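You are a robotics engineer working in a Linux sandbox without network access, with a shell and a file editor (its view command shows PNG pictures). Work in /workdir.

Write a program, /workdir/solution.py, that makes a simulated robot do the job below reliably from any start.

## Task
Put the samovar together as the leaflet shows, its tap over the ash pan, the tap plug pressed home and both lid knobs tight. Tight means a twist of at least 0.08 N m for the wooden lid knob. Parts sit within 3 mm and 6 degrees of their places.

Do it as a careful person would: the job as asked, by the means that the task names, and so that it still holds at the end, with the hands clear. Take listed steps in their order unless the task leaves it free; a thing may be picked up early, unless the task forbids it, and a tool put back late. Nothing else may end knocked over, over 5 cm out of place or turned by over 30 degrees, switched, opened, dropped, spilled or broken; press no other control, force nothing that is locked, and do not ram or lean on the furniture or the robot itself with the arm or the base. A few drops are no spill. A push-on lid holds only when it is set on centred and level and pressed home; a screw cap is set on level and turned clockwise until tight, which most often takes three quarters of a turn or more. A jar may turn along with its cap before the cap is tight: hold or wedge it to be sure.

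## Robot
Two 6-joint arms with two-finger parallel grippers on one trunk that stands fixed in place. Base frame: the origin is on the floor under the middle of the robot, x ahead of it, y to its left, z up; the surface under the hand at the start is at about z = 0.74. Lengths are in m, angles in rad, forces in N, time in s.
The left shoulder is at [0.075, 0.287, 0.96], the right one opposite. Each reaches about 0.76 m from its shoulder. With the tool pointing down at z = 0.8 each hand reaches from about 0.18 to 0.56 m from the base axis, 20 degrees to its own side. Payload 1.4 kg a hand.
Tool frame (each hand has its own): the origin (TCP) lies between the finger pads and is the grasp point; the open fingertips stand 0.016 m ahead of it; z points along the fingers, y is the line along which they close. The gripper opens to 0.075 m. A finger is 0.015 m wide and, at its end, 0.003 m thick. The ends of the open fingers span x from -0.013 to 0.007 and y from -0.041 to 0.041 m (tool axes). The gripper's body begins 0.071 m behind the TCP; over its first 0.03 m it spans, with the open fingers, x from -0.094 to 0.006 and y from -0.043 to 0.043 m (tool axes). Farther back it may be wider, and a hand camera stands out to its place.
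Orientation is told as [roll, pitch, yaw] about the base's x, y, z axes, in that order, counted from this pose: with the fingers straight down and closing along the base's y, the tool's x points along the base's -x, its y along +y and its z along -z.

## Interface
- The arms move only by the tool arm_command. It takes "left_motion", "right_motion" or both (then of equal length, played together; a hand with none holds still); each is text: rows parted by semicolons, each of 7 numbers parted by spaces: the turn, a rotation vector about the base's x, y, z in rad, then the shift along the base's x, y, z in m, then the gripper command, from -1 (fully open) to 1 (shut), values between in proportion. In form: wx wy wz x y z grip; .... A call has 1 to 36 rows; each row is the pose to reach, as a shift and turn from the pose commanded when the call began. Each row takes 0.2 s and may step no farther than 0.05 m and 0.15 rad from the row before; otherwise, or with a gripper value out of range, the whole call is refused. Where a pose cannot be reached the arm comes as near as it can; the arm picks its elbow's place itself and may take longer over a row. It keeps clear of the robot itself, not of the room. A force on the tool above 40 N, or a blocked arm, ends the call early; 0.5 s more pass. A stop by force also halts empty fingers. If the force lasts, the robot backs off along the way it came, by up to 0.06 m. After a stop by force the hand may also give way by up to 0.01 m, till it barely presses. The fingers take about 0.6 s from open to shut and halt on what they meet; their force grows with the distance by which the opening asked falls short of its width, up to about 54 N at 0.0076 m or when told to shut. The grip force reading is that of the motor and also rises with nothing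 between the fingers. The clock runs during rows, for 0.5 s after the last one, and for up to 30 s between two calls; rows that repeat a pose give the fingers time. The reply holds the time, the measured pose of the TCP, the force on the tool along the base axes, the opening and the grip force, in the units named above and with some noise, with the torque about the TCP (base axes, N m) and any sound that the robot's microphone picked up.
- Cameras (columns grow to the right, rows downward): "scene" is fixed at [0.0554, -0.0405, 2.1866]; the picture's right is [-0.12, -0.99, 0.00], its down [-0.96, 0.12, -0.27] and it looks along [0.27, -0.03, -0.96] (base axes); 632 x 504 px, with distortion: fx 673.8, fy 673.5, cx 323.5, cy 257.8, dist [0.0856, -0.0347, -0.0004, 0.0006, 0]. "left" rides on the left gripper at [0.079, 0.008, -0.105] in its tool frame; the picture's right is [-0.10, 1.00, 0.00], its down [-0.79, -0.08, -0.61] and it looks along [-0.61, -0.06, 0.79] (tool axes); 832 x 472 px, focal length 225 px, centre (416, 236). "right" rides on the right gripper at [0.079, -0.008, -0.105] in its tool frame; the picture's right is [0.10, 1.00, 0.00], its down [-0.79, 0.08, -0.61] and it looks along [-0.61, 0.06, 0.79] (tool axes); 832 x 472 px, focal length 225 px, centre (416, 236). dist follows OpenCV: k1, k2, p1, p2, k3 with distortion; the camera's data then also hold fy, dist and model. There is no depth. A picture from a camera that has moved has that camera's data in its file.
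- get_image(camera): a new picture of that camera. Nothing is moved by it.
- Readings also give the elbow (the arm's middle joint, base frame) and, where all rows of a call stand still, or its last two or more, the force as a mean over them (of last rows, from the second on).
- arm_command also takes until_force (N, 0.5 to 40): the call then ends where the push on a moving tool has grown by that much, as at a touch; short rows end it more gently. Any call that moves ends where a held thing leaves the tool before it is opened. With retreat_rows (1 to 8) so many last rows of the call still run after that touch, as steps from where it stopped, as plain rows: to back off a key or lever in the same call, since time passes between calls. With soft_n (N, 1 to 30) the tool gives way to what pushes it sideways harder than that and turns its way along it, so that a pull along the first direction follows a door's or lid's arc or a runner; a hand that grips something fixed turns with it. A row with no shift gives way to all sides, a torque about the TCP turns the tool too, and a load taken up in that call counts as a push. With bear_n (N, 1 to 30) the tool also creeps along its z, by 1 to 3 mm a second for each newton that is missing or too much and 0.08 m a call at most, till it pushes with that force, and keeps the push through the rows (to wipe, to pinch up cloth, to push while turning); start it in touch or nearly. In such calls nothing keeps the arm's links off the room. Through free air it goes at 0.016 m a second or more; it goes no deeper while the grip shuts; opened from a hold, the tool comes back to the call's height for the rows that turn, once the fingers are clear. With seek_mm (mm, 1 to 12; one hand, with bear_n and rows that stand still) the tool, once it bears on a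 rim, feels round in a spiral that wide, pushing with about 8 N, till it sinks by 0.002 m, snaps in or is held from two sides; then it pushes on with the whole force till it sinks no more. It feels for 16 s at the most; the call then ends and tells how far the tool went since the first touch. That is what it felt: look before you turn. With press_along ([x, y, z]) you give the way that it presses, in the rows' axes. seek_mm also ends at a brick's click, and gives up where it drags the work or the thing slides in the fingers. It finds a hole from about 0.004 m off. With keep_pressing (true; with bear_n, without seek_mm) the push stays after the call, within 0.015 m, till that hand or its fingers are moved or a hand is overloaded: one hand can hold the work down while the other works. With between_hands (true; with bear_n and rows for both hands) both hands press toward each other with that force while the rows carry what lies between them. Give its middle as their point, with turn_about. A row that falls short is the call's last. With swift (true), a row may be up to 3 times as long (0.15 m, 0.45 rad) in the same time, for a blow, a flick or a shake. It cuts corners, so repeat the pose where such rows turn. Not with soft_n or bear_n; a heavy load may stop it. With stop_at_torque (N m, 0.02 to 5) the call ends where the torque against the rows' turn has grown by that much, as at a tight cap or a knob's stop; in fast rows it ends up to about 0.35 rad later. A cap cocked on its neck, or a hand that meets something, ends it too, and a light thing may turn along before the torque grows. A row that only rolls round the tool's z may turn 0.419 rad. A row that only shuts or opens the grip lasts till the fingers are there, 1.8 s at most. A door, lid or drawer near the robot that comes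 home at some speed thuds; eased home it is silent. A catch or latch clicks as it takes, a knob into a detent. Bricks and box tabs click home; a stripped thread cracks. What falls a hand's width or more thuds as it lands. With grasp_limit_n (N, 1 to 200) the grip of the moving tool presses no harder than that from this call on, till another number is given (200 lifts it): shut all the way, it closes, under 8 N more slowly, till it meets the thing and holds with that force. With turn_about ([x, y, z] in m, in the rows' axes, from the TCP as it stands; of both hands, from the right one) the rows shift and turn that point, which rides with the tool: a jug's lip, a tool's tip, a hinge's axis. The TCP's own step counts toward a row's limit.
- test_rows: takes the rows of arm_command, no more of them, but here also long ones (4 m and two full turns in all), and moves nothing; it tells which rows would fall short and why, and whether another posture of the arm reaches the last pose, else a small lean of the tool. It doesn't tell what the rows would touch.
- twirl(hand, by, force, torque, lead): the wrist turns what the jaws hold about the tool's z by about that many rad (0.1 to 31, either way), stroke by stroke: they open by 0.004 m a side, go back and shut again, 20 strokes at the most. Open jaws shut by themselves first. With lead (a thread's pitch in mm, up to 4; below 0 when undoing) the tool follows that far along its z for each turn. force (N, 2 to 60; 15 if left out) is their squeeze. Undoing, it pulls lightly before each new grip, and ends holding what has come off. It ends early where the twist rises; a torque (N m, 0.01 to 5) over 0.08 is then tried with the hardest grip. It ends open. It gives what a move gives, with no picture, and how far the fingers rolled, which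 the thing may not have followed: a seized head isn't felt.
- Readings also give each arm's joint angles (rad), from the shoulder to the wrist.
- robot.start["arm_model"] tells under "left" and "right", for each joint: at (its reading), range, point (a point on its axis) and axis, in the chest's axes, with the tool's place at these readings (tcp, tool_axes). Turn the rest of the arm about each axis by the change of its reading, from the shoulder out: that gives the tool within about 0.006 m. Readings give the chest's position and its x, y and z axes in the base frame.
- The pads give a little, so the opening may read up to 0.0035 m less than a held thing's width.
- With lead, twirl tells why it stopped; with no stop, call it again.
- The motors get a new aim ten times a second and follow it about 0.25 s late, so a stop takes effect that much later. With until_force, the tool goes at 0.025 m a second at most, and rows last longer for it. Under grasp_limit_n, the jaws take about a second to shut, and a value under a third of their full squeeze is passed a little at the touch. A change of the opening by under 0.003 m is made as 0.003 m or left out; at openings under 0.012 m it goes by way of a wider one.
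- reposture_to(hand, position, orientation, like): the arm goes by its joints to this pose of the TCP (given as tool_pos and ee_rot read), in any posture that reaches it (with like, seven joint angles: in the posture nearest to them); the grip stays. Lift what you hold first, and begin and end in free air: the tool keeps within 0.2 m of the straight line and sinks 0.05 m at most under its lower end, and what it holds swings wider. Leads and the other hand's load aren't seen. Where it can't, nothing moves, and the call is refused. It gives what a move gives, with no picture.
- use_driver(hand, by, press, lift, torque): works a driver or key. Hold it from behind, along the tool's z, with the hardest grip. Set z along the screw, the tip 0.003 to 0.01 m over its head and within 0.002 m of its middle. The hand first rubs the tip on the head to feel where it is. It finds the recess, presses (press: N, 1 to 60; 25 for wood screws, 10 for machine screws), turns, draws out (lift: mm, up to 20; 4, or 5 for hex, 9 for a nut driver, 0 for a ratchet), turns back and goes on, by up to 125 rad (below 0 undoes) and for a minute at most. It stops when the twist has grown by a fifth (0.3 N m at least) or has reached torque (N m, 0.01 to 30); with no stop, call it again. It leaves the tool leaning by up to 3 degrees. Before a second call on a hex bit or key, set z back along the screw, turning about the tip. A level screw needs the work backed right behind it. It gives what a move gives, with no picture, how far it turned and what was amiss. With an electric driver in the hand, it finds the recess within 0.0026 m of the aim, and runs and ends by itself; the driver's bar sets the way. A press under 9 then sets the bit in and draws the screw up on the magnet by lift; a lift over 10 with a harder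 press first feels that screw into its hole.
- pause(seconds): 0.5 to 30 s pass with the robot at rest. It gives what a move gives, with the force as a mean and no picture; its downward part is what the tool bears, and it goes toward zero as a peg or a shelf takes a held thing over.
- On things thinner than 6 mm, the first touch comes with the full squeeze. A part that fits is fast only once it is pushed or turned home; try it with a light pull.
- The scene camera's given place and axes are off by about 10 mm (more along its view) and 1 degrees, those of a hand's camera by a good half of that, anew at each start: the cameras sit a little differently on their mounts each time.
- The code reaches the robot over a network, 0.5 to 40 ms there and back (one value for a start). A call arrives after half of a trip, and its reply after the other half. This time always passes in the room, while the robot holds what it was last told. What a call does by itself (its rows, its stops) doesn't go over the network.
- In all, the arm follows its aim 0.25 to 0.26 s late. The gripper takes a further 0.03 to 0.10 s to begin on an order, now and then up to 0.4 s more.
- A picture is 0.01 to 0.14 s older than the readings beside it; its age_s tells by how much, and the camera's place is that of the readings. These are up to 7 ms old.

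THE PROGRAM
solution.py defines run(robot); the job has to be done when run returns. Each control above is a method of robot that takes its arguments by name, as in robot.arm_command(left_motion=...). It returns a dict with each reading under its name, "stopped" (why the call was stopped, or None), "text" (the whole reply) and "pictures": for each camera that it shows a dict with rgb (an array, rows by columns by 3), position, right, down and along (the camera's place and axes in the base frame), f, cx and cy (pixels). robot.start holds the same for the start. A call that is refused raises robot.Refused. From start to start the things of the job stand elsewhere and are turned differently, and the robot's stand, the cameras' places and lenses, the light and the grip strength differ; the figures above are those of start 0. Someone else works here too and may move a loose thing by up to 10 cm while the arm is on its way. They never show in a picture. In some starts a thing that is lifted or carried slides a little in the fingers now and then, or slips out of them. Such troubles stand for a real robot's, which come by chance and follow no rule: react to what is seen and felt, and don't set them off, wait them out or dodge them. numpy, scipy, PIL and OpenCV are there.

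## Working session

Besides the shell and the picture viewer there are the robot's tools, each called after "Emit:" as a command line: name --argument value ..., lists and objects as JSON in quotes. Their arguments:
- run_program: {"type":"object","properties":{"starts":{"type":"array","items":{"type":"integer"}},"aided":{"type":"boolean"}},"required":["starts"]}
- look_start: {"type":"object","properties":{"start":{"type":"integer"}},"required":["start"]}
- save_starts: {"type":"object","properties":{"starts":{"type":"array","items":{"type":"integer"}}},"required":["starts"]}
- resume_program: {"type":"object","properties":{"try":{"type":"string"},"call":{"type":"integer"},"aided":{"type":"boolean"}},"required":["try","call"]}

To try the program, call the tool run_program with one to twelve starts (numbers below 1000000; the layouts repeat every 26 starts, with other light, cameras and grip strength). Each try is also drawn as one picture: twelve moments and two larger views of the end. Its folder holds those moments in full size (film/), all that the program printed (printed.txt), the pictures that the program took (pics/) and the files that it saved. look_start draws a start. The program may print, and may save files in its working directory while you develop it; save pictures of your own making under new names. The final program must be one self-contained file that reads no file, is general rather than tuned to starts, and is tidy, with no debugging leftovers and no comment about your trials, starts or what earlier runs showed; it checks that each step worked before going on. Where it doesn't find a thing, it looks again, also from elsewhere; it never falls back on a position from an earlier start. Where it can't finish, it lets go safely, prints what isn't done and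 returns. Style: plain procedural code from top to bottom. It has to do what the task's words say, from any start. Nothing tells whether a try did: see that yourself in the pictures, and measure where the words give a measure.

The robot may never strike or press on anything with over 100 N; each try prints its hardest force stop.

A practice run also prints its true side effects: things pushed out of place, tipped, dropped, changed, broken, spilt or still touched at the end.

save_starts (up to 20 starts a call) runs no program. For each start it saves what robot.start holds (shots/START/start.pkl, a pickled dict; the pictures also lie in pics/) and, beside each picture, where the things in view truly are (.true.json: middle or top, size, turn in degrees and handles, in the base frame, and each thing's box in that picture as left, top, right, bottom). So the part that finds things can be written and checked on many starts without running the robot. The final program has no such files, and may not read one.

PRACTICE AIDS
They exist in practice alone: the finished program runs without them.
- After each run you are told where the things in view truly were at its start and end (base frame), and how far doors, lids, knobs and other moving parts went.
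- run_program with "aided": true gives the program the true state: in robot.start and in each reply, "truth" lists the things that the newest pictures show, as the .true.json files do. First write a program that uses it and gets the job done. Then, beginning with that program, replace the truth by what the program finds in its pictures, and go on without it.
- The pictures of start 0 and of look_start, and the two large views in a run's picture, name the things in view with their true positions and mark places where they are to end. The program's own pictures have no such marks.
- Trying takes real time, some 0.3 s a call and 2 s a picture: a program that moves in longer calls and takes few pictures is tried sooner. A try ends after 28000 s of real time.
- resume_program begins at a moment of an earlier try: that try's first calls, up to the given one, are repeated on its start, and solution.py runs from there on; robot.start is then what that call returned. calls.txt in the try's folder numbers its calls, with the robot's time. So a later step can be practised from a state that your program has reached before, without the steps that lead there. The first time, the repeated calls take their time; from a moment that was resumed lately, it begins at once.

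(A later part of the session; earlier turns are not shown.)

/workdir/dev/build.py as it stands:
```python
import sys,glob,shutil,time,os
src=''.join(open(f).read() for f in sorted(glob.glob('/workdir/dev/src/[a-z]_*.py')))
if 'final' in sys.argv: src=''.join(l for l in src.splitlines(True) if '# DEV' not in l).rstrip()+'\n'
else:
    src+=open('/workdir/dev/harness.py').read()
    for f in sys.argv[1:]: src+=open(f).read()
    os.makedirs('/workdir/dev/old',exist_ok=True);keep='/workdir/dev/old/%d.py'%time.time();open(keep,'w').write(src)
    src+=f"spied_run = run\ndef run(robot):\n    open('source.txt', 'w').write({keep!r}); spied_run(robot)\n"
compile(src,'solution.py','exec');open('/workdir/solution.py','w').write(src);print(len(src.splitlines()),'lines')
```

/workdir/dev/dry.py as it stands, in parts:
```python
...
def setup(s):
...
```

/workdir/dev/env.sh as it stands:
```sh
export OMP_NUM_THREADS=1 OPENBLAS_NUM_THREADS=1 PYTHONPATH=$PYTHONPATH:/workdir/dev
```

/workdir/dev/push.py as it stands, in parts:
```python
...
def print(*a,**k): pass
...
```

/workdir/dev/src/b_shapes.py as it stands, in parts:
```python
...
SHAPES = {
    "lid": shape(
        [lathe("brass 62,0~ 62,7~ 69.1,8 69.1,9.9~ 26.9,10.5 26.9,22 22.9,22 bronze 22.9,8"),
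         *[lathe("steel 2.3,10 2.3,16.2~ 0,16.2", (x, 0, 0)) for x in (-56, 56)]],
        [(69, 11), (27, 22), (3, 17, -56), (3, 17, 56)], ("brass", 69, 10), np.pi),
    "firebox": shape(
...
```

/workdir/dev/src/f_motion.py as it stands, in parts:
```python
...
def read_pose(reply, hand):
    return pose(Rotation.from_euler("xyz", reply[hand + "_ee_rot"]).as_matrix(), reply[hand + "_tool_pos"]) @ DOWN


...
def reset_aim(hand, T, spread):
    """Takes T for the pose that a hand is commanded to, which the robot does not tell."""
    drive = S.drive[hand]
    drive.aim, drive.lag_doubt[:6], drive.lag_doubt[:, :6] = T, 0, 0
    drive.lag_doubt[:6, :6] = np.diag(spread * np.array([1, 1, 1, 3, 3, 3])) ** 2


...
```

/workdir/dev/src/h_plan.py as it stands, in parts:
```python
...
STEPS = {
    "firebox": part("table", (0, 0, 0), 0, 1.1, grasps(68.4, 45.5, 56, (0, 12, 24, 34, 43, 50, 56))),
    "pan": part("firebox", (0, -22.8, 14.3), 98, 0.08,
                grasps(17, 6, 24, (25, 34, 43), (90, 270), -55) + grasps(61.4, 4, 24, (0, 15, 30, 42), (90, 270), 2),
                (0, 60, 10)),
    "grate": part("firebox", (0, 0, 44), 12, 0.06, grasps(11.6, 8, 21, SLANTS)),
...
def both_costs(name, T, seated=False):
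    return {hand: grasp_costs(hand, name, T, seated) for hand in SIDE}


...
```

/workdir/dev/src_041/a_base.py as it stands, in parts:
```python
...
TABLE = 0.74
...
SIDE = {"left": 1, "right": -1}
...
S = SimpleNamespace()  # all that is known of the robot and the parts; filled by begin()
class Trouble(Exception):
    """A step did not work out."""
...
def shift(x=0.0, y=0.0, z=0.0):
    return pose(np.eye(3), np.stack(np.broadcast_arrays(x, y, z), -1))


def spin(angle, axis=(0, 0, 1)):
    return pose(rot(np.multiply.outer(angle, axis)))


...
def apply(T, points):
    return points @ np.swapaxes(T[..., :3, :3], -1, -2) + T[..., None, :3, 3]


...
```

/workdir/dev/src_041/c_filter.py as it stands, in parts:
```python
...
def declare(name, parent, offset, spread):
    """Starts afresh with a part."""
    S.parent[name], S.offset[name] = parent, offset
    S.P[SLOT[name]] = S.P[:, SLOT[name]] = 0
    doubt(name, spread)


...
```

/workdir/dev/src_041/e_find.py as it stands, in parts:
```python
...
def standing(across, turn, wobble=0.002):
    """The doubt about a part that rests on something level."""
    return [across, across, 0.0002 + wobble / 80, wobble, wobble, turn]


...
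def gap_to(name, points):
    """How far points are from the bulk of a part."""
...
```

```bash
cd /workdir/dev; . env.sh; cat > hem.py <<'EOF'
"""map of where a small part next to the assembled samovar can be grasped"""
exec(open('dry.py').read().split('if __name__')[0])
setup(20);S.attempt=0
S.site=shift(.29,.06,TABLE)@spin(np.pi)
for n in list(S.parent): del S.parent[n]
declare('firebox','table',S.site,standing(.001,.01));S.done=['firebox']
for n in ['pan','grate','boiler','plug','lid']: declare(n,STEPS[n].parent,STEPS[n].seat,standing(.001,.01));S.done.append(n)
exec(sys.argv[2] if len(sys.argv)>2 else '')
name=sys.argv[1]
for x in np.arange(.47,.2,-.015):
    row=''
    for y in np.arange(.26,-.12,-.015):
        T=shift(x,y,TABLE);declare(name,'table',T,standing(.001,.01))
        if min(gap_to(o,apply(T,SHAPES[name].points)).min() for o in ('firebox','pan'))<.008: row+=' #';continue
        c=min(v.min() for v in both_costs(name,T).values());row+=' X' if c==np.inf else ' .' if c<5 else ' o'
    print('%.3f'%x,row)
EOF
time python hem.py 'knob 1'; python hem.py 'knob 1' "STEPS['knob 1'].ways=grasps(23.8,9,22,(*SLANTS,56,-50))"
```

```text
0.470  . . . . . . . . . . . . . . . . . . . . . . . . . .
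0.455  . . . . . . . . . . . . . . . . . . . . . . . . . .
0.440  . . . . . . . . . . . . . . . . . . . . . . . . . .
0.425  . . . . . . . . . . . . . . . . . . . . . . . . . .
0.410  . . . . . . . . . . . . X X X . . . . . . . . . . .
0.395  . . . . . . . . . . . . X X X X . . . . . . . . . .
0.380  . . . . . . . . . . X X X X X X X . . . . . . . . .
0.365  . . . . . . . . . . # # # # # # # # # . . . . . . .
0.350  . . . . . . . . . # # # # # # # # # # . . . . . . .
0.335  . . . . . . . . # # # # # # # # # # # . . . . . . .
0.320  . . . . . . . X # # # # # # # # # # # . . . . . . .
0.305  . . . . . . X # # # # # # # # # # # # . . . . . . .
0.290  . . . . . . . # # # # # # # # # # # # . . . . . . .
0.275  . . . . . . X X # # # # # # # # # # # . . . . . . .
0.260  . . . . . . X X # # # # # # # # # # # . . . . . . .
0.245  . . . . . . . X X # # # # # # # # # # . . . . . . .
0.230  . . . . . . . . X # # # # # # # # # # . . . . . . .
0.215  . . . . . . . . . # # # # # # # # # # . . . . . . .
0.470  . . . . . . . . . . . . . . . . . . . . . . . . . .
0.455  . . . . . . . . . . . . . . . . . . . . . . . . . .
0.440  . . . . . . . . . . . . . . . . . . . . . . . . . .
0.425  . . . . . . . . . . . . . . . . . . . . . . . . . .
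0.410  . . . . . . . . . . . . X X X . . . . . . . . . . .
0.395  . . . . . . . . . . . . X X X X . . . . . . . . . .
0.380  . . . . . . . . . . X X X X X X X . . . . . . . . .
0.365  . . . . . . . . . . # # # # # # # # # . . . . . . .
0.350  . . . . . . . . . # # # # # # # # # # . . . . . . .
0.335  . . . . . . . . # # # # # # # # # # # . . . . . . .
0.320  . . . . . . . X # # # # # # # # # # # . . . . . . .
0.305  . . . . . . X # # # # # # # # # # # # . . . . . . .
0.290  . . . . . . . # # # # # # # # # # # # . . . . . . .
0.275  . . . . . . X X # # # # # # # # # # # . . . . . . .
0.260  . . . . . . X X # # # # # # # # # # # . . . . . . .
0.245  . . . . . . . X X # # # # # # # # # # . . . . . . .
0.230  . . . . . . . . X # # # # # # # # # # . . . . . . .
0.215  . . . . . . . . . # # # # # # # # # # . . . . . . .
real	0m16.439s
user	0m14.532s
sys	0m1.904s
```

```bash
cd /workdir/dev; . env.sh; python build.py; df -h /workdir | tail -1; du -sh /workdir/runs
```

```text
2390 lines
/dev/vda        252G   32G   51G  39% /
27G	/workdir/runs
```

Emit:
run_program --starts '[91,96,97,98,99,100,101,102,103,104,105,106]' --aided true

```text
start 91: the program ran to its end; ended at 1635 s after 924 calls; force stops 0; side effects: none; picture: runs/042_start91/film.png
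truly, at the start (base frame, m): samovar firebox middle [0.534, -0.012, 0.768], turned -89.0 degrees; ash pan middle [0.373, 0.145, 0.752], turned -31.0 degrees; fire grate middle [0.607, 0.432, 0.75], turned 65.0 degrees; brass boiler middle [0.556, 0.195, 0.826], turned -92.0 degrees; boiler lid middle [0.57, -0.181, 0.751], turned 106.0 degrees; teapot crown middle [0.385, -0.055, 0.759], turned -57.0 degrees; enamel teapot middle [0.536, -0.4, 0.778], turned 58.0 degrees; tea strainer middle [0.321, -0.367, 0.756], turned 3.0 degrees; enamel teapot lid middle [0.4, -0.299, 0.754], turned -178.0 degrees; tap plug middle [0.311, 0.272, 0.769], turned -126.0 degrees; wooden lid knob middle [0.416, 0.287, 0.751], turned 107.0 degrees; wooden lid knob middle [0.364, 0.37, 0.751], turned -120.0 degrees; key block middle [0.311, 0.272, 0.748], turned -126.0 degrees
truly, at the end (base frame, m): samovar firebox middle [0.335, 0.057, 0.768], turned 165.0 degrees; brass boiler middle [0.342, 0.082, 0.87], turned 165.0 degrees; boiler lid middle [0.337, 0.058, 0.924], turned 166.0 degrees; teapot crown middle [0.336, 0.057, 0.954], turned -69.0 degrees; enamel teapot middle [0.336, 0.058, 1.001], turned 164.0 degrees; tea strainer middle [0.337, 0.059, 1.026], turned 123.0 degrees; enamel teapot lid middle [0.336, 0.06, 1.05], turned -117.0 degrees; tap plug middle [0.36, 0.148, 0.857], turned 165.0 degrees; wooden lid knob middle [0.283, 0.071, 0.934], turned 94.0 degrees; wooden lid knob middle [0.392, 0.045, 0.934], turned -57.0 degrees; key block middle [0.313, 0.272, 0.748], turned -126.0 degrees
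gauge [-14.7 2.1 4.5] median 2.6 teapot(6mm -1deg) missing []
Trying again, since the firebox is not seen in its place.
The samovar is put together.
done 12 off:
calls 924 time 1634.9 cpu 138

start 96: the program ran to its end; ended at 1588 s after 905 calls; force stops 0; side effects: none; picture: runs/042_start96/film.png
truly, at the start (base frame, m): samovar firebox middle [0.542, 0.024, 0.768], turned -60.0 degrees; ash pan middle [0.366, 0.069, 0.752], turned -139.0 degrees; fire grate middle [0.571, 0.437, 0.75], turned 97.0 degrees; brass boiler middle [0.573, 0.265, 0.826], turned -100.0 degrees; boiler lid middle [0.557, -0.166, 0.751], turned 161.0 degrees; teapot crown middle [0.39, -0.135, 0.759], turned 26.0 degrees; enamel teapot middle [0.533, -0.379, 0.778], turned -143.0 degrees; tea strainer middle [0.328, -0.382, 0.756], turned -22.0 degrees; enamel teapot lid middle [0.366, -0.253, 0.754], turned -123.0 degrees; tap plug middle [0.326, 0.312, 0.769], turned -94.0 degrees; wooden lid knob middle [0.307, 0.233, 0.751], turned 161.0 degrees; wooden lid knob middle [0.505, 0.532, 0.751], turned -39.0 degrees; key block middle [0.326, 0.312, 0.748], turned -94.0 degrees
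truly, at the end (base frame, m): samovar firebox middle [0.334, 0.046, 0.768], turned 165.0 degrees; brass boiler middle [0.338, 0.071, 0.87], turned 165.0 degrees; boiler lid middle [0.333, 0.047, 0.924], turned 165.0 degrees; teapot crown middle [0.332, 0.047, 0.954], turned 41.0 degrees; enamel teapot middle [0.333, 0.048, 1.001], turned 165.0 degrees; tea strainer middle [0.334, 0.049, 1.026], turned 81.0 degrees; enamel teapot lid middle [0.333, 0.048, 1.05], turned -108.0 degrees; wooden lid knob middle [0.279, 0.061, 0.934], turned 131.0 degrees; wooden lid knob middle [0.387, 0.032, 0.934], turned 111.0 degrees; key block middle [0.328, 0.313, 0.748], turned -93.0 degrees
gauge [-12.5 -0.4 -1.1] median 2.5 teapot(6mm -1deg) missing []
The samovar is put together.
done 12 off: boiler [2.6 0.8 0.0] 0deg tilt0
calls 905 time 1588.3 cpu 128

start 97: the program ran to its end; ended at 1439 s after 800 calls; force stops 0; side effects: none; picture: runs/042_start97/film.png
truly, at the start (base frame, m): samovar firebox middle [0.568, 0.059, 0.768], turned 85.0 degrees; ash pan middle [0.525, 0.262, 0.752], turned 158.0 degrees; fire grate middle [0.389, 0.183, 0.75], turned 39.0 degrees; brass boiler middle [0.746, 0.263, 0.826], turned -172.0 degrees; boiler lid middle [0.48, -0.168, 0.751], turned 3.0 degrees; teapot crown middle [0.321, -0.153, 0.759], turned 122.0 degrees; enamel teapot middle [0.458, -0.42, 0.778], turned 0.0 degrees; tea strainer middle [0.435, 0.035, 0.756], turned -46.0 degrees; enamel teapot lid middle [0.328, -0.385, 0.754], turned 87.0 degrees; tap plug middle [0.458, 0.386, 0.769], turned -52.0 degrees; wooden lid knob middle [0.598, 0.392, 0.751], turned -152.0 degrees; wooden lid knob middle [0.318, 0.097, 0.751], turned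 135.0 degrees; key block middle [0.458, 0.386, 0.748], turned -52.0 degrees
truly, at the end (base frame, m): samovar firebox middle [0.324, 0.096, 0.768], turned -180.0 degrees; brass boiler middle [0.323, 0.12, 0.87], turned -180.0 degrees; boiler lid middle [0.325, 0.094, 0.924], turned 1.0 degrees; teapot crown middle [0.323, 0.095, 0.954], turned 138.0 degrees; enamel teapot middle [0.324, 0.096, 1.001], turned 180.0 degrees; tea strainer middle [0.324, 0.097, 1.026], turned -90.0 degrees; enamel teapot lid middle [0.324, 0.098, 1.05], turned -154.0 degrees; wooden lid knob middle [0.269, 0.093, 0.934], turned -89.0 degrees; wooden lid knob middle [0.381, 0.095, 0.934], turned -148.0 degrees
gauge [-14.4 -4.5 13.4] median 2.2 teapot(6mm 1deg) missing []
Trying again, since no hand could get at the pan and bring it to its place.
Trying again, since the grate is not where it was.
The samovar is put together.
done 12 off:
calls 800 time 1438.7 cpu 133

start 98: the program ran to its end; ended at 1331 s after 740 calls; force stops 0; side effects: none; picture: runs/042_start98/film.png
truly, at the start (base frame, m): samovar firebox middle [0.542, -0.007, 0.768], turned -83.0 degrees; ash pan middle [0.318, 0.208, 0.752], turned -52.0 degrees; fire grate middle [0.567, 0.397, 0.75], turned -168.0 degrees; brass boiler middle [0.59, 0.201, 0.826], turned 92.0 degrees; boiler lid middle [0.543, -0.179, 0.751], turned 7.0 degrees; teapot crown middle [0.408, -0.115, 0.759], turned 168.0 degrees; enamel teapot middle [0.538, -0.411, 0.778], turned 51.0 degrees; tea strainer middle [0.344, -0.302, 0.756], turned -81.0 degrees; enamel teapot lid middle [0.259, 0.045, 0.754], turned 41.0 degrees; tap plug middle [0.44, 0.34, 0.769], turned -104.0 degrees; wooden lid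 knob middle [0.382, 0.026, 0.751], turned -91.0 degrees; wooden lid knob middle [0.453, 0.189, 0.751], turned -77.0 degrees; key block middle [0.44, 0.34, 0.748], turned -104.0 degrees
truly, at the end (base frame, m): samovar firebox middle [0.313, 0.139, 0.768], turned -180.0 degrees; ash pan middle [0.313, 0.162, 0.766], turned -180.0 degrees; brass boiler middle [0.311, 0.165, 0.87], turned -179.0 degrees; boiler lid middle [0.311, 0.139, 0.924], turned 1.0 degrees; teapot crown middle [0.311, 0.138, 0.954], turned -177.0 degrees; enamel teapot middle [0.312, 0.137, 1.001], turned 180.0 degrees; tea strainer middle [0.312, 0.137, 1.026], turned -40.0 degrees; enamel teapot lid middle [0.312, 0.136, 1.05], turned 85.0 degrees; tap plug middle [0.31, 0.233, 0.857], turned -179.0 degrees; wooden lid knob middle [0.255, 0.138, 0.934], turned -107.0 degrees; wooden lid knob middle [0.367, 0.139, 0.934], turned 13.0 degrees; key block middle [0.44, 0.34, 0.748], turned -104.0 degrees
gauge [-11.3 3.5 -1.9] median 1.3  missing []
The samovar is put together.
done 12 off:
calls 740 time 1330.9 cpu 124

start 99: the program ran to its end; ended at 1384 s after 766 calls; force stops 0; side effects: none; picture: runs/042_start99/film.png
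truly, at the start (base frame, m): samovar firebox middle [0.604, -0.021, 0.768], turned -98.0 degrees; ash pan middle [0.387, 0.186, 0.752], turned -115.0 degrees; fire grate middle [0.449, 0.48, 0.75], turned 145.0 degrees; brass boiler middle [0.605, 0.18, 0.826], turned -92.0 degrees; boiler lid middle [0.509, -0.224, 0.751], turned 23.0 degrees; teapot crown middle [0.474, 0.019, 0.759], turned 166.0 degrees; enamel teapot middle [0.532, -0.414, 0.778], turned -156.0 degrees; tea strainer middle [0.313, -0.215, 0.756], turned -152.0 degrees; enamel teapot lid middle [0.359, -0.096, 0.754], turned -26.0 degrees; tap plug middle [0.475, 0.371, 0.769], turned -77.0 degrees; wooden lid knob middle [0.288, -0.045, 0.751], turned 69.0 degrees; wooden lid knob middle [0.696, 0.314, 0.751], turned 101.0 degrees; key block middle [0.475, 0.371, 0.748], turned -77.0 degrees
truly, at the end (base frame, m): samovar firebox middle [0.318, 0.113, 0.768], turned -179.0 degrees; ash pan middle [0.318, 0.136, 0.766], turned -179.0 degrees; brass boiler middle [0.318, 0.138, 0.87], turned -179.0 degrees; boiler lid middle [0.318, 0.111, 0.924], turned 2.0 degrees; teapot crown middle [0.318, 0.111, 0.954], turned 166.0 degrees; enamel teapot middle [0.318, 0.112, 1.001], turned -179.0 degrees; tea strainer middle [0.318, 0.111, 1.026], turned -122.0 degrees; enamel teapot lid middle [0.318, 0.112, 1.05], turned -10.0 degrees; tap plug middle [0.316, 0.206, 0.857], turned 1.0 degrees; wooden lid knob middle [0.374, 0.113, 0.934], turned 177.0 degrees; wooden lid knob middle [0.262, 0.109, 0.934], turned 26.0 degrees; key block middle [0.475, 0.37, 0.748], turned -77.0 degrees
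gauge [-9.3 -4.5 -16.9] median 2.0 teapot(6mm -1deg) missing []
The samovar is put together.
done 12 off:
calls 766 time 1384.1 cpu 132

start 100: the program ran to its end; ended at 1414 s after 792 calls; force stops 0; side effects: none; picture: runs/042_start100/film.png
truly, at the start (base frame, m): samovar firebox middle [0.519, -0.023, 0.768], turned -80.0 degrees; ash pan middle [0.37, 0.018, 0.752], turned -28.0 degrees; fire grate middle [0.56, 0.41, 0.75], turned 144.0 degrees; brass boiler middle [0.637, 0.198, 0.826], turned 71.0 degrees; boiler lid middle [0.423, -0.241, 0.751], turned 9.0 degrees; teapot crown middle [0.228, -0.061, 0.759], turned -34.0 degrees; enamel teapot middle [0.54, -0.459, 0.778], turned 67.0 degrees; tea strainer middle [0.252, -0.185, 0.756], turned -52.0 degrees; enamel teapot lid middle [0.365, -0.427, 0.754], turned -110.0 degrees; tap plug middle [0.389, 0.323, 0.769], turned -67.0 degrees; wooden lid knob middle [0.353, 0.17, 0.751], turned -2.0 degrees; wooden lid knob middle [0.267, 0.409, 0.751], turned 23.0 degrees; key block middle [0.389, 0.323, 0.748], turned -67.0 degrees
truly, at the end (base frame, m): samovar firebox middle [0.293, 0.162, 0.768], turned -179.0 degrees; brass boiler middle [0.29, 0.187, 0.87], turned -179.0 degrees; boiler lid middle [0.292, 0.161, 0.924], turned 0.0 degrees; teapot crown middle [0.29, 0.162, 0.954], turned 25.0 degrees; enamel teapot middle [0.291, 0.161, 1.001], turned -179.0 degrees; tea strainer middle [0.29, 0.162, 1.026], turned 11.0 degrees; wooden lid knob middle [0.236, 0.161, 0.934], turned -66.0 degrees; wooden lid knob middle [0.348, 0.162, 0.934], turned -6.0 degrees; key block middle [0.389, 0.323, 0.748], turned -67.0 degrees
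gauge [-4.5 -2.5 -3.6] median 2.2 plug(2mm -9deg) missing []
Trying again, since the knob 2 is not where it was.
The samovar is put together.
done 12 off: boiler [2.6 1.0 0.0] 0deg tilt0
calls 792 time 1414.0 cpu 123

start 101: the program ran to its end; ended at 1376 s after 806 calls; force stops 0; side effects: none; picture: runs/042_start101/film.png
truly, at the start (base frame, m): samovar firebox middle [0.506, 0.117, 0.768], turned -51.0 degrees; ash pan middle [0.273, 0.495, 0.752], turned 161.0 degrees; fire grate middle [0.522, 0.565, 0.75], turned 151.0 degrees; brass boiler middle [0.616, 0.362, 0.826], turned -171.0 degrees; boiler lid middle [0.57, -0.076, 0.751], turned 90.0 degrees; teapot crown middle [0.408, -0.072, 0.759], turned -131.0 degrees; enamel teapot middle [0.519, -0.27, 0.778], turned -119.0 degrees; tea strainer middle [0.33, 0.068, 0.756], turned -172.0 degrees; enamel teapot lid middle [0.282, -0.019, 0.754], turned -103.0 degrees; tap plug middle [0.288, 0.372, 0.769], turned -55.0 degrees; wooden lid knob middle [0.465, 0.293, 0.751], turned 42.0 degrees; wooden lid knob middle [0.446, 0.241, 0.751], turned 145.0 degrees; key block middle [0.288, 0.372, 0.748], turned -55.0 degrees
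truly, at the end (base frame, m): samovar firebox middle [0.354, 0.109, 0.768], turned -179.0 degrees; brass boiler middle [0.353, 0.137, 0.87], turned -179.0 degrees; boiler lid middle [0.353, 0.112, 0.924], turned -178.0 degrees; teapot crown middle [0.354, 0.112, 0.954], turned -133.0 degrees; enamel teapot middle [0.354, 0.113, 1.001], turned -178.0 degrees; tea strainer middle [0.354, 0.113, 1.026], turned -138.0 degrees; enamel teapot lid middle [0.354, 0.112, 1.05], turned -72.0 degrees; tap plug middle [0.352, 0.205, 0.857], turned 2.0 degrees; wooden lid knob middle [0.297, 0.11, 0.934], turned 28.0 degrees; wooden lid knob middle [0.408, 0.113, 0.934], turned -125.0 degrees; key block middle [0.289, 0.371, 0.748], turned -55.0 degrees; cone disc middle [0.405, -0.837, 0.773], turned -90.0 degrees; cone disc middle [0.327, -0.881, 0.773], turned -90.0 degrees
gauge [-3.6 -4.4 -12.1] median 1.7  missing []
The samovar is put together.
done 12 off:
calls 806 time 1375.8 cpu 138

start 102: the program ran to its end; ended at 1515 s after 853 calls; force stops 0; side effects: none; picture: runs/042_start102/film.png
truly, at the start (base frame, m): samovar firebox middle [0.505, 0.079, 0.768], turned 10.0 degrees; ash pan middle [0.323, 0.223, 0.752], turned 98.0 degrees; fire grate middle [0.386, 0.547, 0.75], turned 83.0 degrees; brass boiler middle [0.549, 0.299, 0.826], turned -157.0 degrees; boiler lid middle [0.478, -0.085, 0.751], turned 90.0 degrees; teapot crown middle [0.332, 0.099, 0.759], turned 118.0 degrees; enamel teapot middle [0.498, -0.336, 0.778], turned -91.0 degrees; tea strainer middle [0.294, -0.061, 0.756], turned -86.0 degrees; enamel teapot lid middle [0.239, -0.281, 0.754], turned -111.0 degrees; tap plug middle [0.326, 0.452, 0.769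], turned -63.0 degrees; wooden lid knob middle [0.201, 0.214, 0.751], turned -63.0 degrees; wooden lid knob middle [0.234, 0.303, 0.751], turned 106.0 degrees; key block middle [0.326, 0.452, 0.748], turned -63.0 degrees
truly, at the end (base frame, m): samovar firebox middle [0.311, 0.112, 0.768], turned -180.0 degrees; ash pan middle [0.311, 0.135, 0.766], turned -180.0 degrees; brass boiler middle [0.31, 0.136, 0.87], turned -180.0 degrees; boiler lid middle [0.308, 0.111, 0.924], turned -179.0 degrees; teapot crown middle [0.309, 0.11, 0.954], turned 90.0 degrees; enamel teapot middle [0.309, 0.109, 1.001], turned -179.0 degrees; tea strainer middle [0.31, 0.108, 1.026], turned -104.0 degrees; enamel teapot lid middle [0.31, 0.108, 1.05], turned -155.0 degrees; tap plug middle [0.31, 0.204, 0.857], turned -179.0 degrees; wooden lid knob middle [0.252, 0.11, 0.934], turned 103.0 degrees; wooden lid knob middle [0.364, 0.112, 0.934], turned -118.0 degrees; key block middle [0.326, 0.452, 0.748], turned -63.0 degrees
gauge [-18.1 2.6 6.9] median 1.6 teapot(6mm -0deg) grate(6mm 0deg) missing []
Trying again, since the crown has been moved.
The samovar is put together.
done 12 off:
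calls 853 time 1515.1 cpu 148

start 103: the program ran to its end; ended at 1459 s after 785 calls; force stops 0; side effects: none; picture: runs/042_start103/film.png
truly, at the start (base frame, m): samovar firebox middle [0.537, 0.047, 0.768], turned 159.0 degrees; ash pan middle [0.417, 0.219, 0.752], turned -52.0 degrees; fire grate middle [0.531, 0.376, 0.75], turned 52.0 degrees; brass boiler middle [0.733, 0.273, 0.826], turned 95.0 degrees; boiler lid middle [0.529, -0.199, 0.751], turned 172.0 degrees; teapot crown middle [0.384, -0.087, 0.759], turned 120.0 degrees; enamel teapot middle [0.496, -0.428, 0.778], turned -32.0 degrees; tea strainer middle [0.383, 0.021, 0.756], turned -33.0 degrees; enamel teapot lid middle [0.36, -0.288, 0.754], turned 166.0 degrees; tap plug middle [0.405, 0.368, 0.769], turned -58.0 degrees; wooden lid knob middle [0.312, 0.018, 0.751], turned 26.0 degrees; wooden lid knob middle [0.306, 0.251, 0.751], turned 99.0 degrees; key block middle [0.405, 0.368, 0.748], turned -58.0 degrees
truly, at the end (base frame, m): samovar firebox middle [0.319, 0.135, 0.768], turned -179.0 degrees; ash pan middle [0.318, 0.158, 0.766], turned -179.0 degrees; brass boiler middle [0.318, 0.159, 0.87], turned -178.0 degrees; boiler lid middle [0.318, 0.132, 0.924], turned -178.0 degrees; teapot crown middle [0.318, 0.132, 0.954], turned 105.0 degrees; enamel teapot middle [0.32, 0.133, 1.001], turned -179.0 degrees; tea strainer middle [0.32, 0.133, 1.026], turned -44.0 degrees; enamel teapot lid middle [0.32, 0.134, 1.05], turned -177.0 degrees; tap plug middle [0.316, 0.227, 0.857], turned 1.0 degrees; wooden lid knob middle [0.262, 0.13, 0.934], turned 44.0 degrees; wooden lid knob middle [0.374, 0.135, 0.934], turned 161.0 degrees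; key block middle [0.408, 0.369, 0.748], turned -58.0 degrees
gauge [-20.7 3.3 5.3] median 1.5 teapot(7mm 1deg) boiler(4mm -1deg) grate(4mm -0deg) plug(2mm -8deg) missing []
Trying again, since the boiler is not where it was.
Trying again, since the crown is not where it was.
The samovar is put together.
done 12 off:
calls 785 time 1458.6 cpu 138

start 104: the program ran to its end; ended at 1506 s after 837 calls; force stops 0; side effects: none; picture: runs/042_start104/film.png
truly, at the start (base frame, m): samovar firebox middle [0.51, -0.035, 0.768], turned -98.0 degrees; ash pan middle [0.306, -0.049, 0.752], turned -87.0 degrees; fire grate middle [0.363, 0.367, 0.75], turned -149.0 degrees; brass boiler middle [0.623, 0.202, 0.826], turned -94.0 degrees; boiler lid middle [0.538, -0.219, 0.751], turned 94.0 degrees; teapot crown middle [0.321, -0.151, 0.759], turned -98.0 degrees; enamel teapot middle [0.459, -0.499, 0.778], turned -99.0 degrees; tea strainer middle [0.274, -0.442, 0.756], turned 140.0 degrees; enamel teapot lid middle [0.407, -0.291, 0.754], turned -91.0 degrees; tap plug middle [0.392, 0.201, 0.769], turned -119.0 degrees; wooden lid knob middle [0.29, 0.215, 0.751], turned 28.0 degrees; wooden lid knob middle [0.307, 0.093, 0.751], turned 18.0 degrees; key block middle [0.392, 0.201, 0.748], turned -119.0 degrees
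truly, at the end (base frame, m): samovar firebox middle [0.309, -0.053, 0.768], turned 150.0 degrees; brass boiler middle [0.322, -0.033, 0.87], turned 149.0 degrees; boiler lid middle [0.31, -0.055, 0.924], turned 148.0 degrees; teapot crown middle [0.308, -0.054, 0.954], turned -91.0 degrees; enamel teapot middle [0.308, -0.053, 1.001], turned 148.0 degrees; tea strainer middle [0.308, -0.052, 1.026], turned -99.0 degrees; enamel teapot lid middle [0.308, -0.052, 1.05], turned -48.0 degrees; wooden lid knob middle [0.262, -0.025, 0.934], turned -123.0 degrees; wooden lid knob middle [0.358, -0.084, 0.934], turned -73.0 degrees; key block middle [0.394, 0.201, 0.748], turned -118.0 degrees
gauge [-6.9 2.8 -2.4] median 1.7  missing []
Trying again, since the right arm stopped in row 7 (right hand): the held thing left the tool.
Trying again, since the right arm stopped in row 7 (right hand): the held thing left the tool.
The samovar is put together.
done 12 off: boiler [-0.8 2.2 0.0] -1deg tilt0
calls 837 time 1506.4 cpu 144

start 105: the program ran to its end; ended at 1563 s after 883 calls; force stops 0; side effects: none; picture: runs/042_start105/film.png
truly, at the start (base frame, m): samovar firebox middle [0.598, 0.042, 0.768], turned -175.0 degrees; ash pan middle [0.353, 0.145, 0.752], turned -134.0 degrees; fire grate middle [0.526, 0.382, 0.75], turned -101.0 degrees; brass boiler middle [0.7, 0.339, 0.826], turned 97.0 degrees; boiler lid middle [0.547, -0.202, 0.751], turned 87.0 degrees; teapot crown middle [0.396, 0.0, 0.759], turned 160.0 degrees; enamel teapot middle [0.509, -0.436, 0.778], turned 2.0 degrees; tea strainer middle [0.337, -0.113, 0.756], turned 120.0 degrees; enamel teapot lid middle [0.364, -0.377, 0.754], turned 68.0 degrees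; tap plug middle [0.54, 0.283, 0.769], turned -67.0 degrees; wooden lid knob middle [0.283, 0.035, 0.751], turned 171.0 degrees; wooden lid knob middle [0.304, 0.361, 0.751], turned -118.0 degrees; key block middle [0.54, 0.283, 0.748], turned -67.0 degrees
truly, at the end (base frame, m): samovar firebox middle [0.363, 0.123, 0.768], turned -179.0 degrees; ash pan middle [0.362, 0.146, 0.766], turned -179.0 degrees; brass boiler middle [0.363, 0.149, 0.87], turned -178.0 degrees; boiler lid middle [0.366, 0.124, 0.924], turned -178.0 degrees; teapot crown middle [0.365, 0.123, 0.954], turned 149.0 degrees; enamel teapot middle [0.366, 0.124, 1.001], turned -178.0 degrees; tea strainer middle [0.366, 0.125, 1.026], turned 150.0 degrees; enamel teapot lid middle [0.367, 0.125, 1.05], turned 161.0 degrees; tap plug middle [0.361, 0.217, 0.857], turned -178.0 degrees; wooden lid knob middle [0.31, 0.122, 0.934], turned -134.0 degrees; wooden lid knob middle [0.422, 0.126, 0.934], turned -42.0 degrees
gauge [-5.1 -0.5 -2.6] median 1.6 teapot(7mm 0deg) missing []
The samovar is put together.
done 12 off: lid [-2.1 -0.9 0.0] 0deg tilt0
calls 883 time 1563.3 cpu 135

start 106: the program ran to its end; ended at 1669 s after 982 calls; force stops 1, the hardest at 40 N; side effects: none; picture: runs/042_start106/film.png
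truly, at the start (base frame, m): samovar firebox middle [0.542, 0.034, 0.768], turned -153.0 degrees; ash pan middle [0.388, 0.063, 0.752], turned -11.0 degrees; fire grate middle [0.397, 0.238, 0.75], turned 41.0 degrees; brass boiler middle [0.683, 0.406, 0.826], turned 68.0 degrees; boiler lid middle [0.522, -0.17, 0.751], turned -171.0 degrees; teapot crown middle [0.286, -0.018, 0.759], turned 18.0 degrees; enamel teapot middle [0.499, -0.379, 0.778], turned 149.0 degrees; tea strainer middle [0.386, -0.2, 0.756], turned 69.0 degrees; enamel teapot lid middle [0.329, -0.364, 0.754], turned -136.0 degrees; tap plug middle [0.296, 0.217, 0.769], turned -59.0 degrees; wooden lid knob middle [0.244, 0.109, 0.751], turned 145.0 degrees; wooden lid knob middle [0.289, 0.435, 0.751], turned 135.0 degrees; key block middle [0.296, 0.217, 0.748], turned -59.0 degrees
truly, at the end (base frame, m): samovar firebox middle [0.3, -0.004, 0.768], turned 150.0 degrees; brass boiler middle [0.314, 0.019, 0.87], turned 151.0 degrees; boiler lid middle [0.3, -0.002, 0.924], turned 151.0 degrees; teapot crown middle [0.3, -0.003, 0.954], turned 17.0 degrees; enamel teapot middle [0.301, -0.002, 1.001], turned 150.0 degrees; tea strainer middle [0.301, -0.001, 1.026], turned 99.0 degrees; enamel teapot lid middle [0.301, -0.001, 1.05], turned -46.0 degrees; tap plug middle [0.347, 0.079, 0.857], turned -31.0 degrees; wooden lid knob middle [0.251, 0.025, 0.934], turned -154.0 degrees; wooden lid knob middle [0.349, -0.03, 0.934], turned 137.0 degrees; key block middle [0.298, 0.216, 0.748], turned -59.0 degrees
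gauge [-17.8 1.6 4.6] median 2.0 boiler(7mm 1deg) grate(5mm 0deg) knob 1(4mm 0deg) missing []
Trying again, since the left arm stopped in row 5 (left hand): the force on the tool passed its limit at 40 N (the readings are from after the stop).
The samovar is put together.
done 12 off:
calls 982 time 1668.6 cpu 141
```

```bash
cd /workdir/runs; grep -H " draw " 042_*/notes.txt; grep -n -B14 -A6 TROUBLE 042_start106/notes.txt | grep -v " track " | cut -c1-260; echo; grep -n -B12 -A3 TROUBLE 042_start91/notes.txt | cut -c1-200; echo; grep -B6 -A3 TROUBLE 042_start97/notes.txt | grep -v " track " | cut -c1-200 | head -20
```

```text
2103-689 1134 follow left 34 [1.0 4.0 -2.0 0.0 9.0 10.0] [1.0 -1.0 1.0 -1.0 -1.0 1.0] 0.01 0
2104-689 1134 stroke 372.42 2.32 7.30 0.05
2105-692 1148 follow left 35 [1.0 2.0 -2.0 3.0 -3.0 5.0] [-1.0 -1.0 1.0 -1.0 1.0 -1.0] 0.01 1
2112-695 1151 follow left 6 [3.0 -1.0 2.0 -1.0 -0.0 4.0] [-1.0 1.0 1.0 -1.0 -1.0 -1.0] 0.01 1
2113-695 1151 regrip [-0.4 -1.0 18.2]
2114-695 1151 versus lid true [-0.8 1.8 129.0] yaw -3 tilt 0 mine [-1.6 0.9 129.0] [-0.0 0.2 -3.5]
2115-696 1152 grip knob 2 22.20 23.80 57.10
2116-697 1153 REPLY arm_command stopped in row 5 (left hand): the force on the tool passed its limit at 40 N (the readings are from after the stop); the commanded pose is now the measured one ["left joints allow a turn about the tool's z of: [4.014, -0.175]", 
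2117:697 1153 TROUBLE the left arm stopped in row 5 (left hand): the force on the tool passed its limit at 40 N (the readings are from after the stop)
2118-698 1154 follow left 3 [-2.0 0.0 0.0 -2.0 0.0 5.0] [0.1 -0.0 0.1 0.0 0.0 -0.0] 0.01 0
2119-700 1158 follow left 6 [-3.0 5.0 -6.0 6.0 2.0 -1.0] [1.0 1.0 -1.0 1.0 -1.0 1.0] 0.01 1
2120-701 1159 follow left 4 [-1.0 1.0 4.0 -0.0 2.0 1.0] [1.0 1.0 -1.0 1.0 -1.0 1.0] 0.01 1
2121-701 1159 vantage left 0.25 39.59 0.52
2122-702 1164 follow left 22 [6.0 19.0 -49.0 49.0 8.0 31.0] [1.0 1.0 -1.0 -1.0 1.0 1.0] 0.01 1
2123-702 1164 vantage right 0.24 34.28 0.10

339-96 173 track cap True 0.59 0.88 1.00 195.60 0.38 [-0.1 -0.1 -0.0 0.7 0.4 0.1]
340-96 173 track knob 1 True 0.71 0.87 1.00 84.89 0.91 [0.3 -0.9 -0.1 -0.3 -0.3 -0.2]
341-96 173 track knob 2 True 0.67 0.75 0.32 29.02 0.04 [-0.0 0.0 -0.0 0.0 -0.0 -0.0]
342-97 173 track firebox False 0.07 0.60 1.00 1023.81 1.51 [1.0 -2.3 -0.1 -3.7 3.5 10.0]
343-97 173 track boiler True 0.68 0.85 0.41 494.27 0.89 [-0.7 -0.4 0.7 -1.0 0.0 1.6]
344-97 173 track pan True 0.61 0.89 1.00 300.52 0.43 [0.1 0.1 -0.4 -0.3 -0.5 0.0]
345-97 173 track knob 2 False 0.60 0.47 1.00 48.60 0.50 [-0.3 -0.0 0.2 0.1 0.6 0.1]
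346-97 173 track knob 1 True 0.52 0.59 1.00 41.98 0.33 [-0.2 -0.1 0.2 0.1 0.4 0.2]
347-97 173 turn slot [-0.9 1.2 0.0 -1.0]
348-97 173 track firebox False 0.12 0.49 0.93 867.57 1.97 [-3.0 -3.4 0.1 1.1 1.4 -19.0]
349-97 173 track firebox False 0.07 0.60 1.00 1181.56 1.00 [-0.6 -0.5 -0.6 2.1 1.6 4.3]
350-97 173 unseen []
351:97 173 TROUBLE the firebox is not seen in its place
352-98 175 follow left 6 [-2.0 4.0 -1.0 3.0 -1.0 -2.0] [1.0 -1.0 -1.0 1.0 1.0 1.0] 0.08 1
353-99 178 follow right 10 [-1.0 7.0 -8.0 2.0 1.0 1.0] [-1.0 1.0 -1.0 1.0 -1.0 -1.0] 1.08 1
354-100 186 follow right 19 [-1.0 5.0 -0.0 1.0 2.0 3.0] [-1.0 -1.0 1.0 -1.0 1.0 1.0] 1.08 1

93 160 turn slot [2.5 0.0 0.0 -1.2]
93 160 unseen []
93 160 CHECKPOINT pan
93 160 plan pan inf left 25.00 True [30.8 12.1] [5.0 63.0 -32.0 66.0 21.0 119.0] [-21.0 14.0 49.0 12.0 23.0 66.0]
93 160 TROUBLE no hand could get at the pan and bring it to its place
94 164 follow left 10 [-0.0 6.0 -3.0 -2.0 -1.0 -0.0] [1.0 -1.0 -1.0 1.0 1.0 1.0] 0.99 1
95 166 follow right 9 [2.0 -3.0 2.0 0.0 -1.0 1.0] [-1.0 -1.0 -1.0 1.0 -1.0 -1.0] 0.00 1
97 176 follow right 22 [1.0 -3.0 6.0 -4.0 -1.0 4.0] [-1.0 -1.0 1.0 1.0 1.0 1.0] 0.00 1
--
169 283 follow left 12 [1.0 0.0 1.0 10.0 -2.0 -4.0] [1.0 1.0 -1.0 -1.0 -1.0 -1.0] 0.09 1
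170 283 TROUBLE the grate is not where it was
171 286 follow left 10 [3.0 6.0 -3.0 0.0 -1.0 4.0] [-1.0 -1.0 -1.0 1.0 1.0 -1.0] 0.09 1
171 286 vantage left 0.36 54.64 0.42
172 290 follow left 10 [-0.0 -8.0 9.0 -1.0 -1.0 1.0] [1.0 -1.0 1.0 -1.0 1.0 1.0] 0.09 1
```

View /workdir/runs/042_start105/film.png

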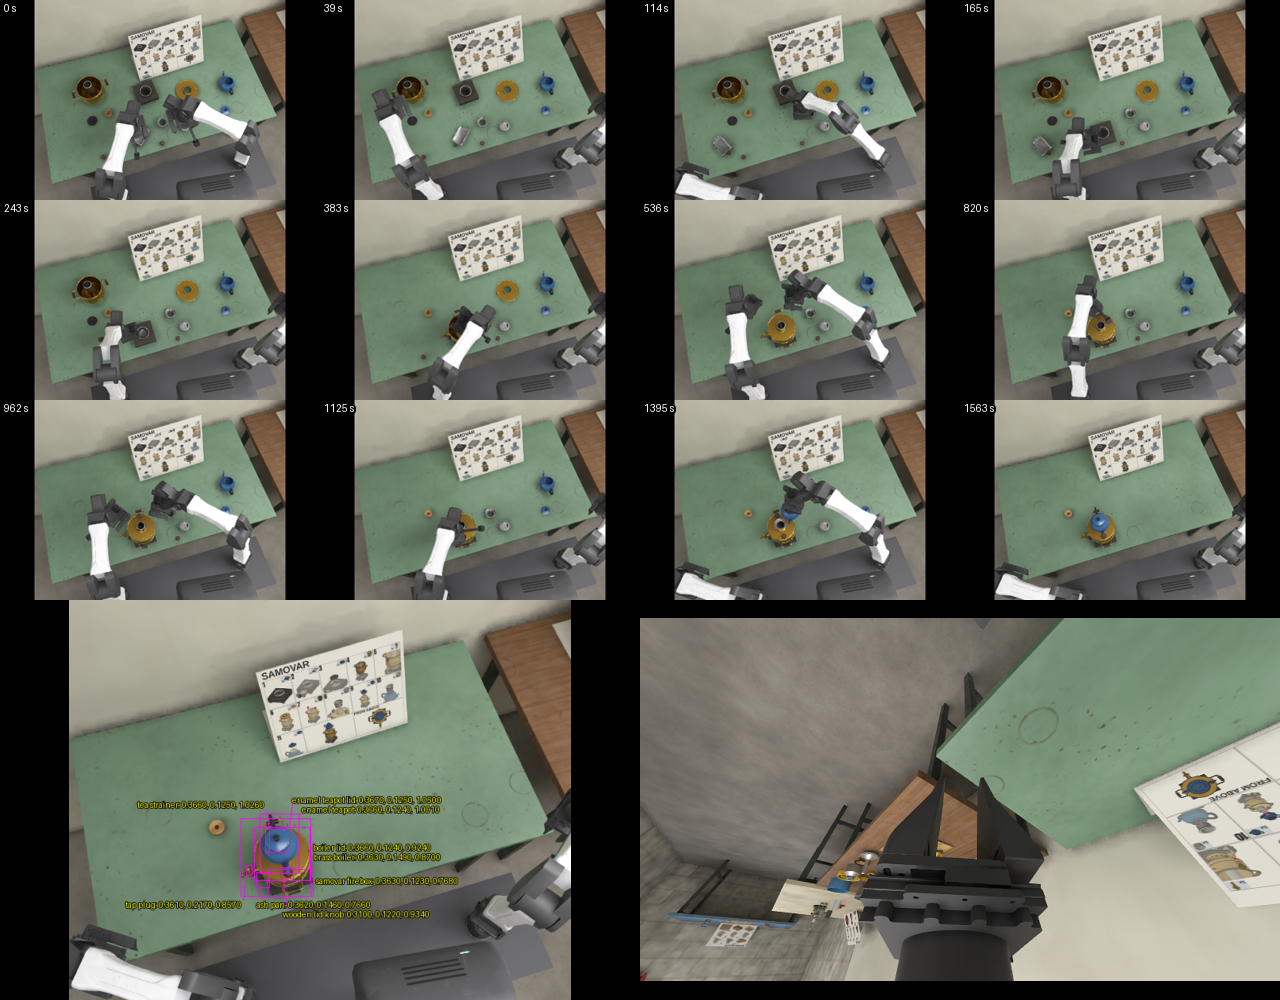

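```bash
cd /workdir/dev; . env.sh; grep -E "firebox|turn slot|TROUBLE|vantage|plan" ../runs/042_start91/notes.txt | awk '$1<125' | cut -c1-170; cat > /tmp/x1.py <<'EOF'
b0 = begin
def begin(robot):
    robot.start = {**robot.pause(seconds=0.5), 'pictures': {h: robot.get_image(camera=h)['pictures'][h] for h in SIDE}}
    b0(robot)
    for h in SIDE: reset_aim(h, read_pose(robot.start, h), 0.015)
p0 = persist
def persist(name, aside=False):
    if name == 'grate' and not aside: raise Trouble('enough')
    p0(name, aside)
EOF
python build.py /tmp/x1.py
```

```text
3 5 turn slot [0.1 0.0 0.0 0.0]
3 5 find firebox [54.5 -1.7] [53.8 -0.4] tilt 0 toward 0 0.64 1
3 5 find firebox [21.2 3.4] [21.5 4.1] tilt 0 toward 0 0.06 1
3 5 find firebox [21.2 -10.7] [18.5 -10.3] tilt 0 toward 0 0.11 1
3 5 track firebox True 0.67 0.96 0.78 412.64 0.97 [-0.0 0.0 0.5 -9.4 -2.3 0.2]
5 9 track firebox True 0.69 0.97 1.00 689.96 1.29 [1.2 -1.9 0.9 -11.9 -5.6 -4.9]
7 11 track firebox True 0.69 0.98 1.00 790.65 0.72 [0.1 -0.2 -0.4 -3.4 0.8 -1.2]
9 14 track firebox True 0.67 0.97 1.00 980.78 0.62 [0.2 -0.0 -0.1 -2.0 -1.0 1.0]
11 17 track firebox True 0.62 0.94 1.00 349.07 0.39 [0.0 -0.1 -0.5 -0.6 0.9 0.0]
13 20 track firebox True 0.68 0.95 1.00 502.77 0.23 [0.0 -0.2 -0.3 -0.4 0.2 -0.3]
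16 28 track firebox True 0.68 0.93 0.41 215.20 0.77 [-9.2 -15.0 2.8 -7.7 4.2 -4.5]
18 31 track firebox True 0.69 0.96 1.00 718.25 1.06 [-0.7 -1.7 1.9 -4.4 3.9 5.8]
20 34 track firebox True 0.70 0.95 1.00 860.85 0.54 [-0.1 -0.4 -0.1 -1.8 0.6 2.2]
22 36 track firebox True 0.70 0.97 0.90 947.92 0.62 [0.8 -1.1 -0.9 -1.6 -1.1 0.6]
24 40 track firebox True 0.66 0.91 1.00 352.48 0.99 [1.6 1.4 -3.1 3.7 -4.7 -0.5]
26 43 track firebox True 0.69 0.95 1.00 542.70 0.31 [0.3 -0.0 -0.4 1.0 0.3 0.8]
26 43 turn slot [0.1 -1.2 -2.3 2.0]
26 43 find firebox [52.1 -0.8] [52.0 -0.8] tilt 0 toward 0 0.66 5
26 43 find firebox [46.4 -68.0] [44.7 -70.3] tilt 0 toward 0 0.03 5
26 43 find firebox [31.7 -68.0] [32.1 -70.2] tilt 0 toward 0 0.04 2
26 43 plan pan 2.52 left 0.00 False [43.0 46.0] [-20.0 36.0 23.0 31.0 -1.0 -79.0] [22.0 55.0 -15.0 49.0 -1.0 -8.0]
28 69 track firebox True 0.49 0.98 0.25 633.90 1.08 [1.1 -0.3 1.1 5.3 -2.0 1.1]
37 78 track firebox True 0.48 0.97 0.25 589.23 1.06 [-0.2 0.3 1.5 3.5 -0.9 0.5]
46 91 plan crown 1.47 right 0.00 False [35.0 -14.0] [39.0 50.0 -10.0 48.0 1.0 -6.0] [29.0 38.0 13.0 38.0 1.0 -1.0]
49 100 track firebox True 0.63 0.95 0.24 341.84 0.71 [-1.0 -0.3 0.3 2.8 0.5 0.1]
57 106 track firebox True 0.61 0.94 0.32 351.39 0.93 [1.0 -0.0 -0.1 0.4 -0.2 -1.3]
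66 117 CHECKPOINT firebox
66 117 plan firebox 0.05 right 24.00 True [31.9 6.0] [30.0 60.0 -35.0 42.0 -12.0 -28.0] [58.0 49.0 -17.0 61.0 24.0 104.0]
68 120 track firebox True 0.72 0.99 1.00 1144.45 0.75 [1.0 0.4 -0.5 1.3 1.4 0.3]
70 122 track firebox True 0.70 0.98 0.98 1087.21 0.63 [-0.2 -0.2 0.4 -0.4 0.6 0.5]
74 128 track firebox True 0.68 0.98 0.96 1047.18 0.92 [-0.6 -0.4 -0.0 0.4 0.0 1.8]
76 131 grip firebox 67.60 68.40 52.90
77 131 track firebox True 0.66 0.97 0.96 970.54 0.64 [-0.3 0.3 0.3 2.8 1.6 -1.1]
79 133 track firebox True 0.69 0.98 0.96 968.83 0.08 [-0.0 0.0 0.1 0.9 0.9 -0.1]
79 133 slide firebox 0.68 0.68 0.12 [-0.0 0.0 0.1] [0.1 0.1 -0.0]
79 133 hold firebox 67.60 [0.3 -0.1 0.0] [-0.1 -0.4 0.1] tilt 1.12 z 21.37 mass 0.97
81 140 track firebox True 0.71 0.97 0.97 990.95 1.88 [-1.9 1.1 -3.9 13.7 24.1 -3.0]
81 140 slide firebox 0.30 0.72 0.12 [-1.9 1.1 -3.9] [0.8 1.4 -0.2]
81 140 track firebox True 0.72 0.98 0.97 990.56 0.28 [-0.2 0.1 -0.1 0.3 0.6 -0.9]
81 140 slide firebox 0.72 0.72 0.04 [-0.2 0.1 -0.1] [0.0 0.0 -0.1]
81 140 hold firebox 67.60 [-1.3 0.9 -3.9] [0.7 1.0 -0.1] tilt 0.97 z 21.46 mass 1.05
84 145 down firebox -0.02 0.58
89 150 track firebox True 0.73 0.98 1.00 1141.58 0.73 [-0.3 2.1 0.2 1.5 1.2 -3.1]
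89 150 placed firebox
89 150 vantage right 0.26 32.04 0.33
90 157 vantage left 0.25 38.43 0.45
92 164 track firebox False 0.11 0.42 0.96 1042.62 1.93 [2.2 2.1 1.8 3.5 -2.6 -6.6]
93 164 track firebox False 0.06 0.65 0.96 795.27 1.02 [1.0 1.3 -0.5 2.6 -0.2 -4.4]
93 164 turn slot [-1.1 0.0 0.0 -1.1]
93 164 track firebox False 0.14 0.40 0.97 880.34 3.02 [2.9 3.5 -0.1 0.7 1.5 -37.4]
93 164 track firebox False 0.08 0.63 0.96 781.03 2.14 [1.7 -3.6 -0.5 0.4 1.5 -5.8]
93 164 vantage left 0.30 42.70 1.69
94 169 vantage right 0.30 36.86 1.67
96 173 track firebox False 0.10 0.49 0.94 1036.80 1.53 [3.5 -0.6 0.1 -2.3 0.1 -13.3]
97 173 track firebox False 0.07 0.60 1.00 1023.81 1.51 [1.0 -2.3 -0.1 -3.7 3.5 10.0]
97 173 turn slot [-0.9 1.2 0.0 -1.0]
97 173 track firebox False 0.12 0.49 0.93 867.57 1.97 [-3.0 -3.4 0.1 1.1 1.4 -19.0]
97 173 track firebox False 0.07 0.60 1.00 1181.56 1.00 [-0.6 -0.5 -0.6 2.1 1.6 4.3]
97 173 TROUBLE the firebox is not seen in its place
100 186 vantage left 0.35 55.21 0.31
102 190 track firebox False 0.10 0.36 1.00 962.22 1.97 [0.9 -3.3 -0.2 0.2 0.7 -83.9]
103 197 vantage right 0.38 52.60 0.99
106 205 track firebox False 0.11 0.53 1.00 962.70 0.51 [-1.1 -0.7 0.2 0.7 0.4 13.5]
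106 205 turn slot [0.1 2.3 -0.7 0.0]
106 205 find firebox [33.8 -0.2] [33.8 0.2] tilt 0 toward 0 0.68 2
106 205 find firebox [68.6 40.0] [68.6 40.0] tilt 0 toward 0 0.00 0
106 205 find firebox [73.4 48.1] [73.4 48.1] tilt 0 toward 0 0.00 0
106 205 plan firebox -1.34 left 0.00 True [31.9 6.0] [-46.0 52.0 -19.0 57.0 -0.0 -0.0] [-42.0 40.0 2.0 47.0 -0.0 2.0]
110 220 track firebox True 0.74 0.97 0.98 1207.59 0.73 [0.4 -0.9 0.5 1.6 2.8 -1.4]
112 222 track firebox True 0.73 0.97 0.95 1206.51 1.20 [0.5 0.8 0.1 0.7 1.0 -0.5]
114 223 track firebox True 0.72 0.97 0.94 1171.40 0.73 [0.4 -0.1 -0.0 0.2 0.4 0.1]
115 224 grip firebox 67.60 68.40 52.90
116 224 track firebox True 0.73 0.97 0.91 1129.89 0.30 [0.0 0.2 0.0 1.7 1.1 -0.1]
118 226 track firebox True 0.74 0.97 0.91 1129.79 0.12 [-0.0 0.0 -0.0 0.0 0.6 0.0]
118 226 slide firebox 0.74 0.74 0.12 [-0.0 0.0 -0.0] [0.0 0.0 0.0]
118 226 hold firebox 67.60 [0.1 0.0 -1.2] [0.1 0.1 0.1] tilt 0.19 z 27.07 mass 1.31
120 229 track firebox True 0.74 0.97 0.91 1129.76 0.14 [-0.0 0.0 -0.1 -0.1 0.7 -0.1]
120 229 slide firebox 0.74 0.74 0.12 [-0.0 0.0 -0.1] [-0.0 0.0 -0.0]
120 229 hold firebox 67.60 [0.1 0.0 -1.2] [0.1 0.1 0.1] tilt 0.30 z 33.92 mass 1.34
122 233 down firebox -0.10 0.50
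2399 lines
```

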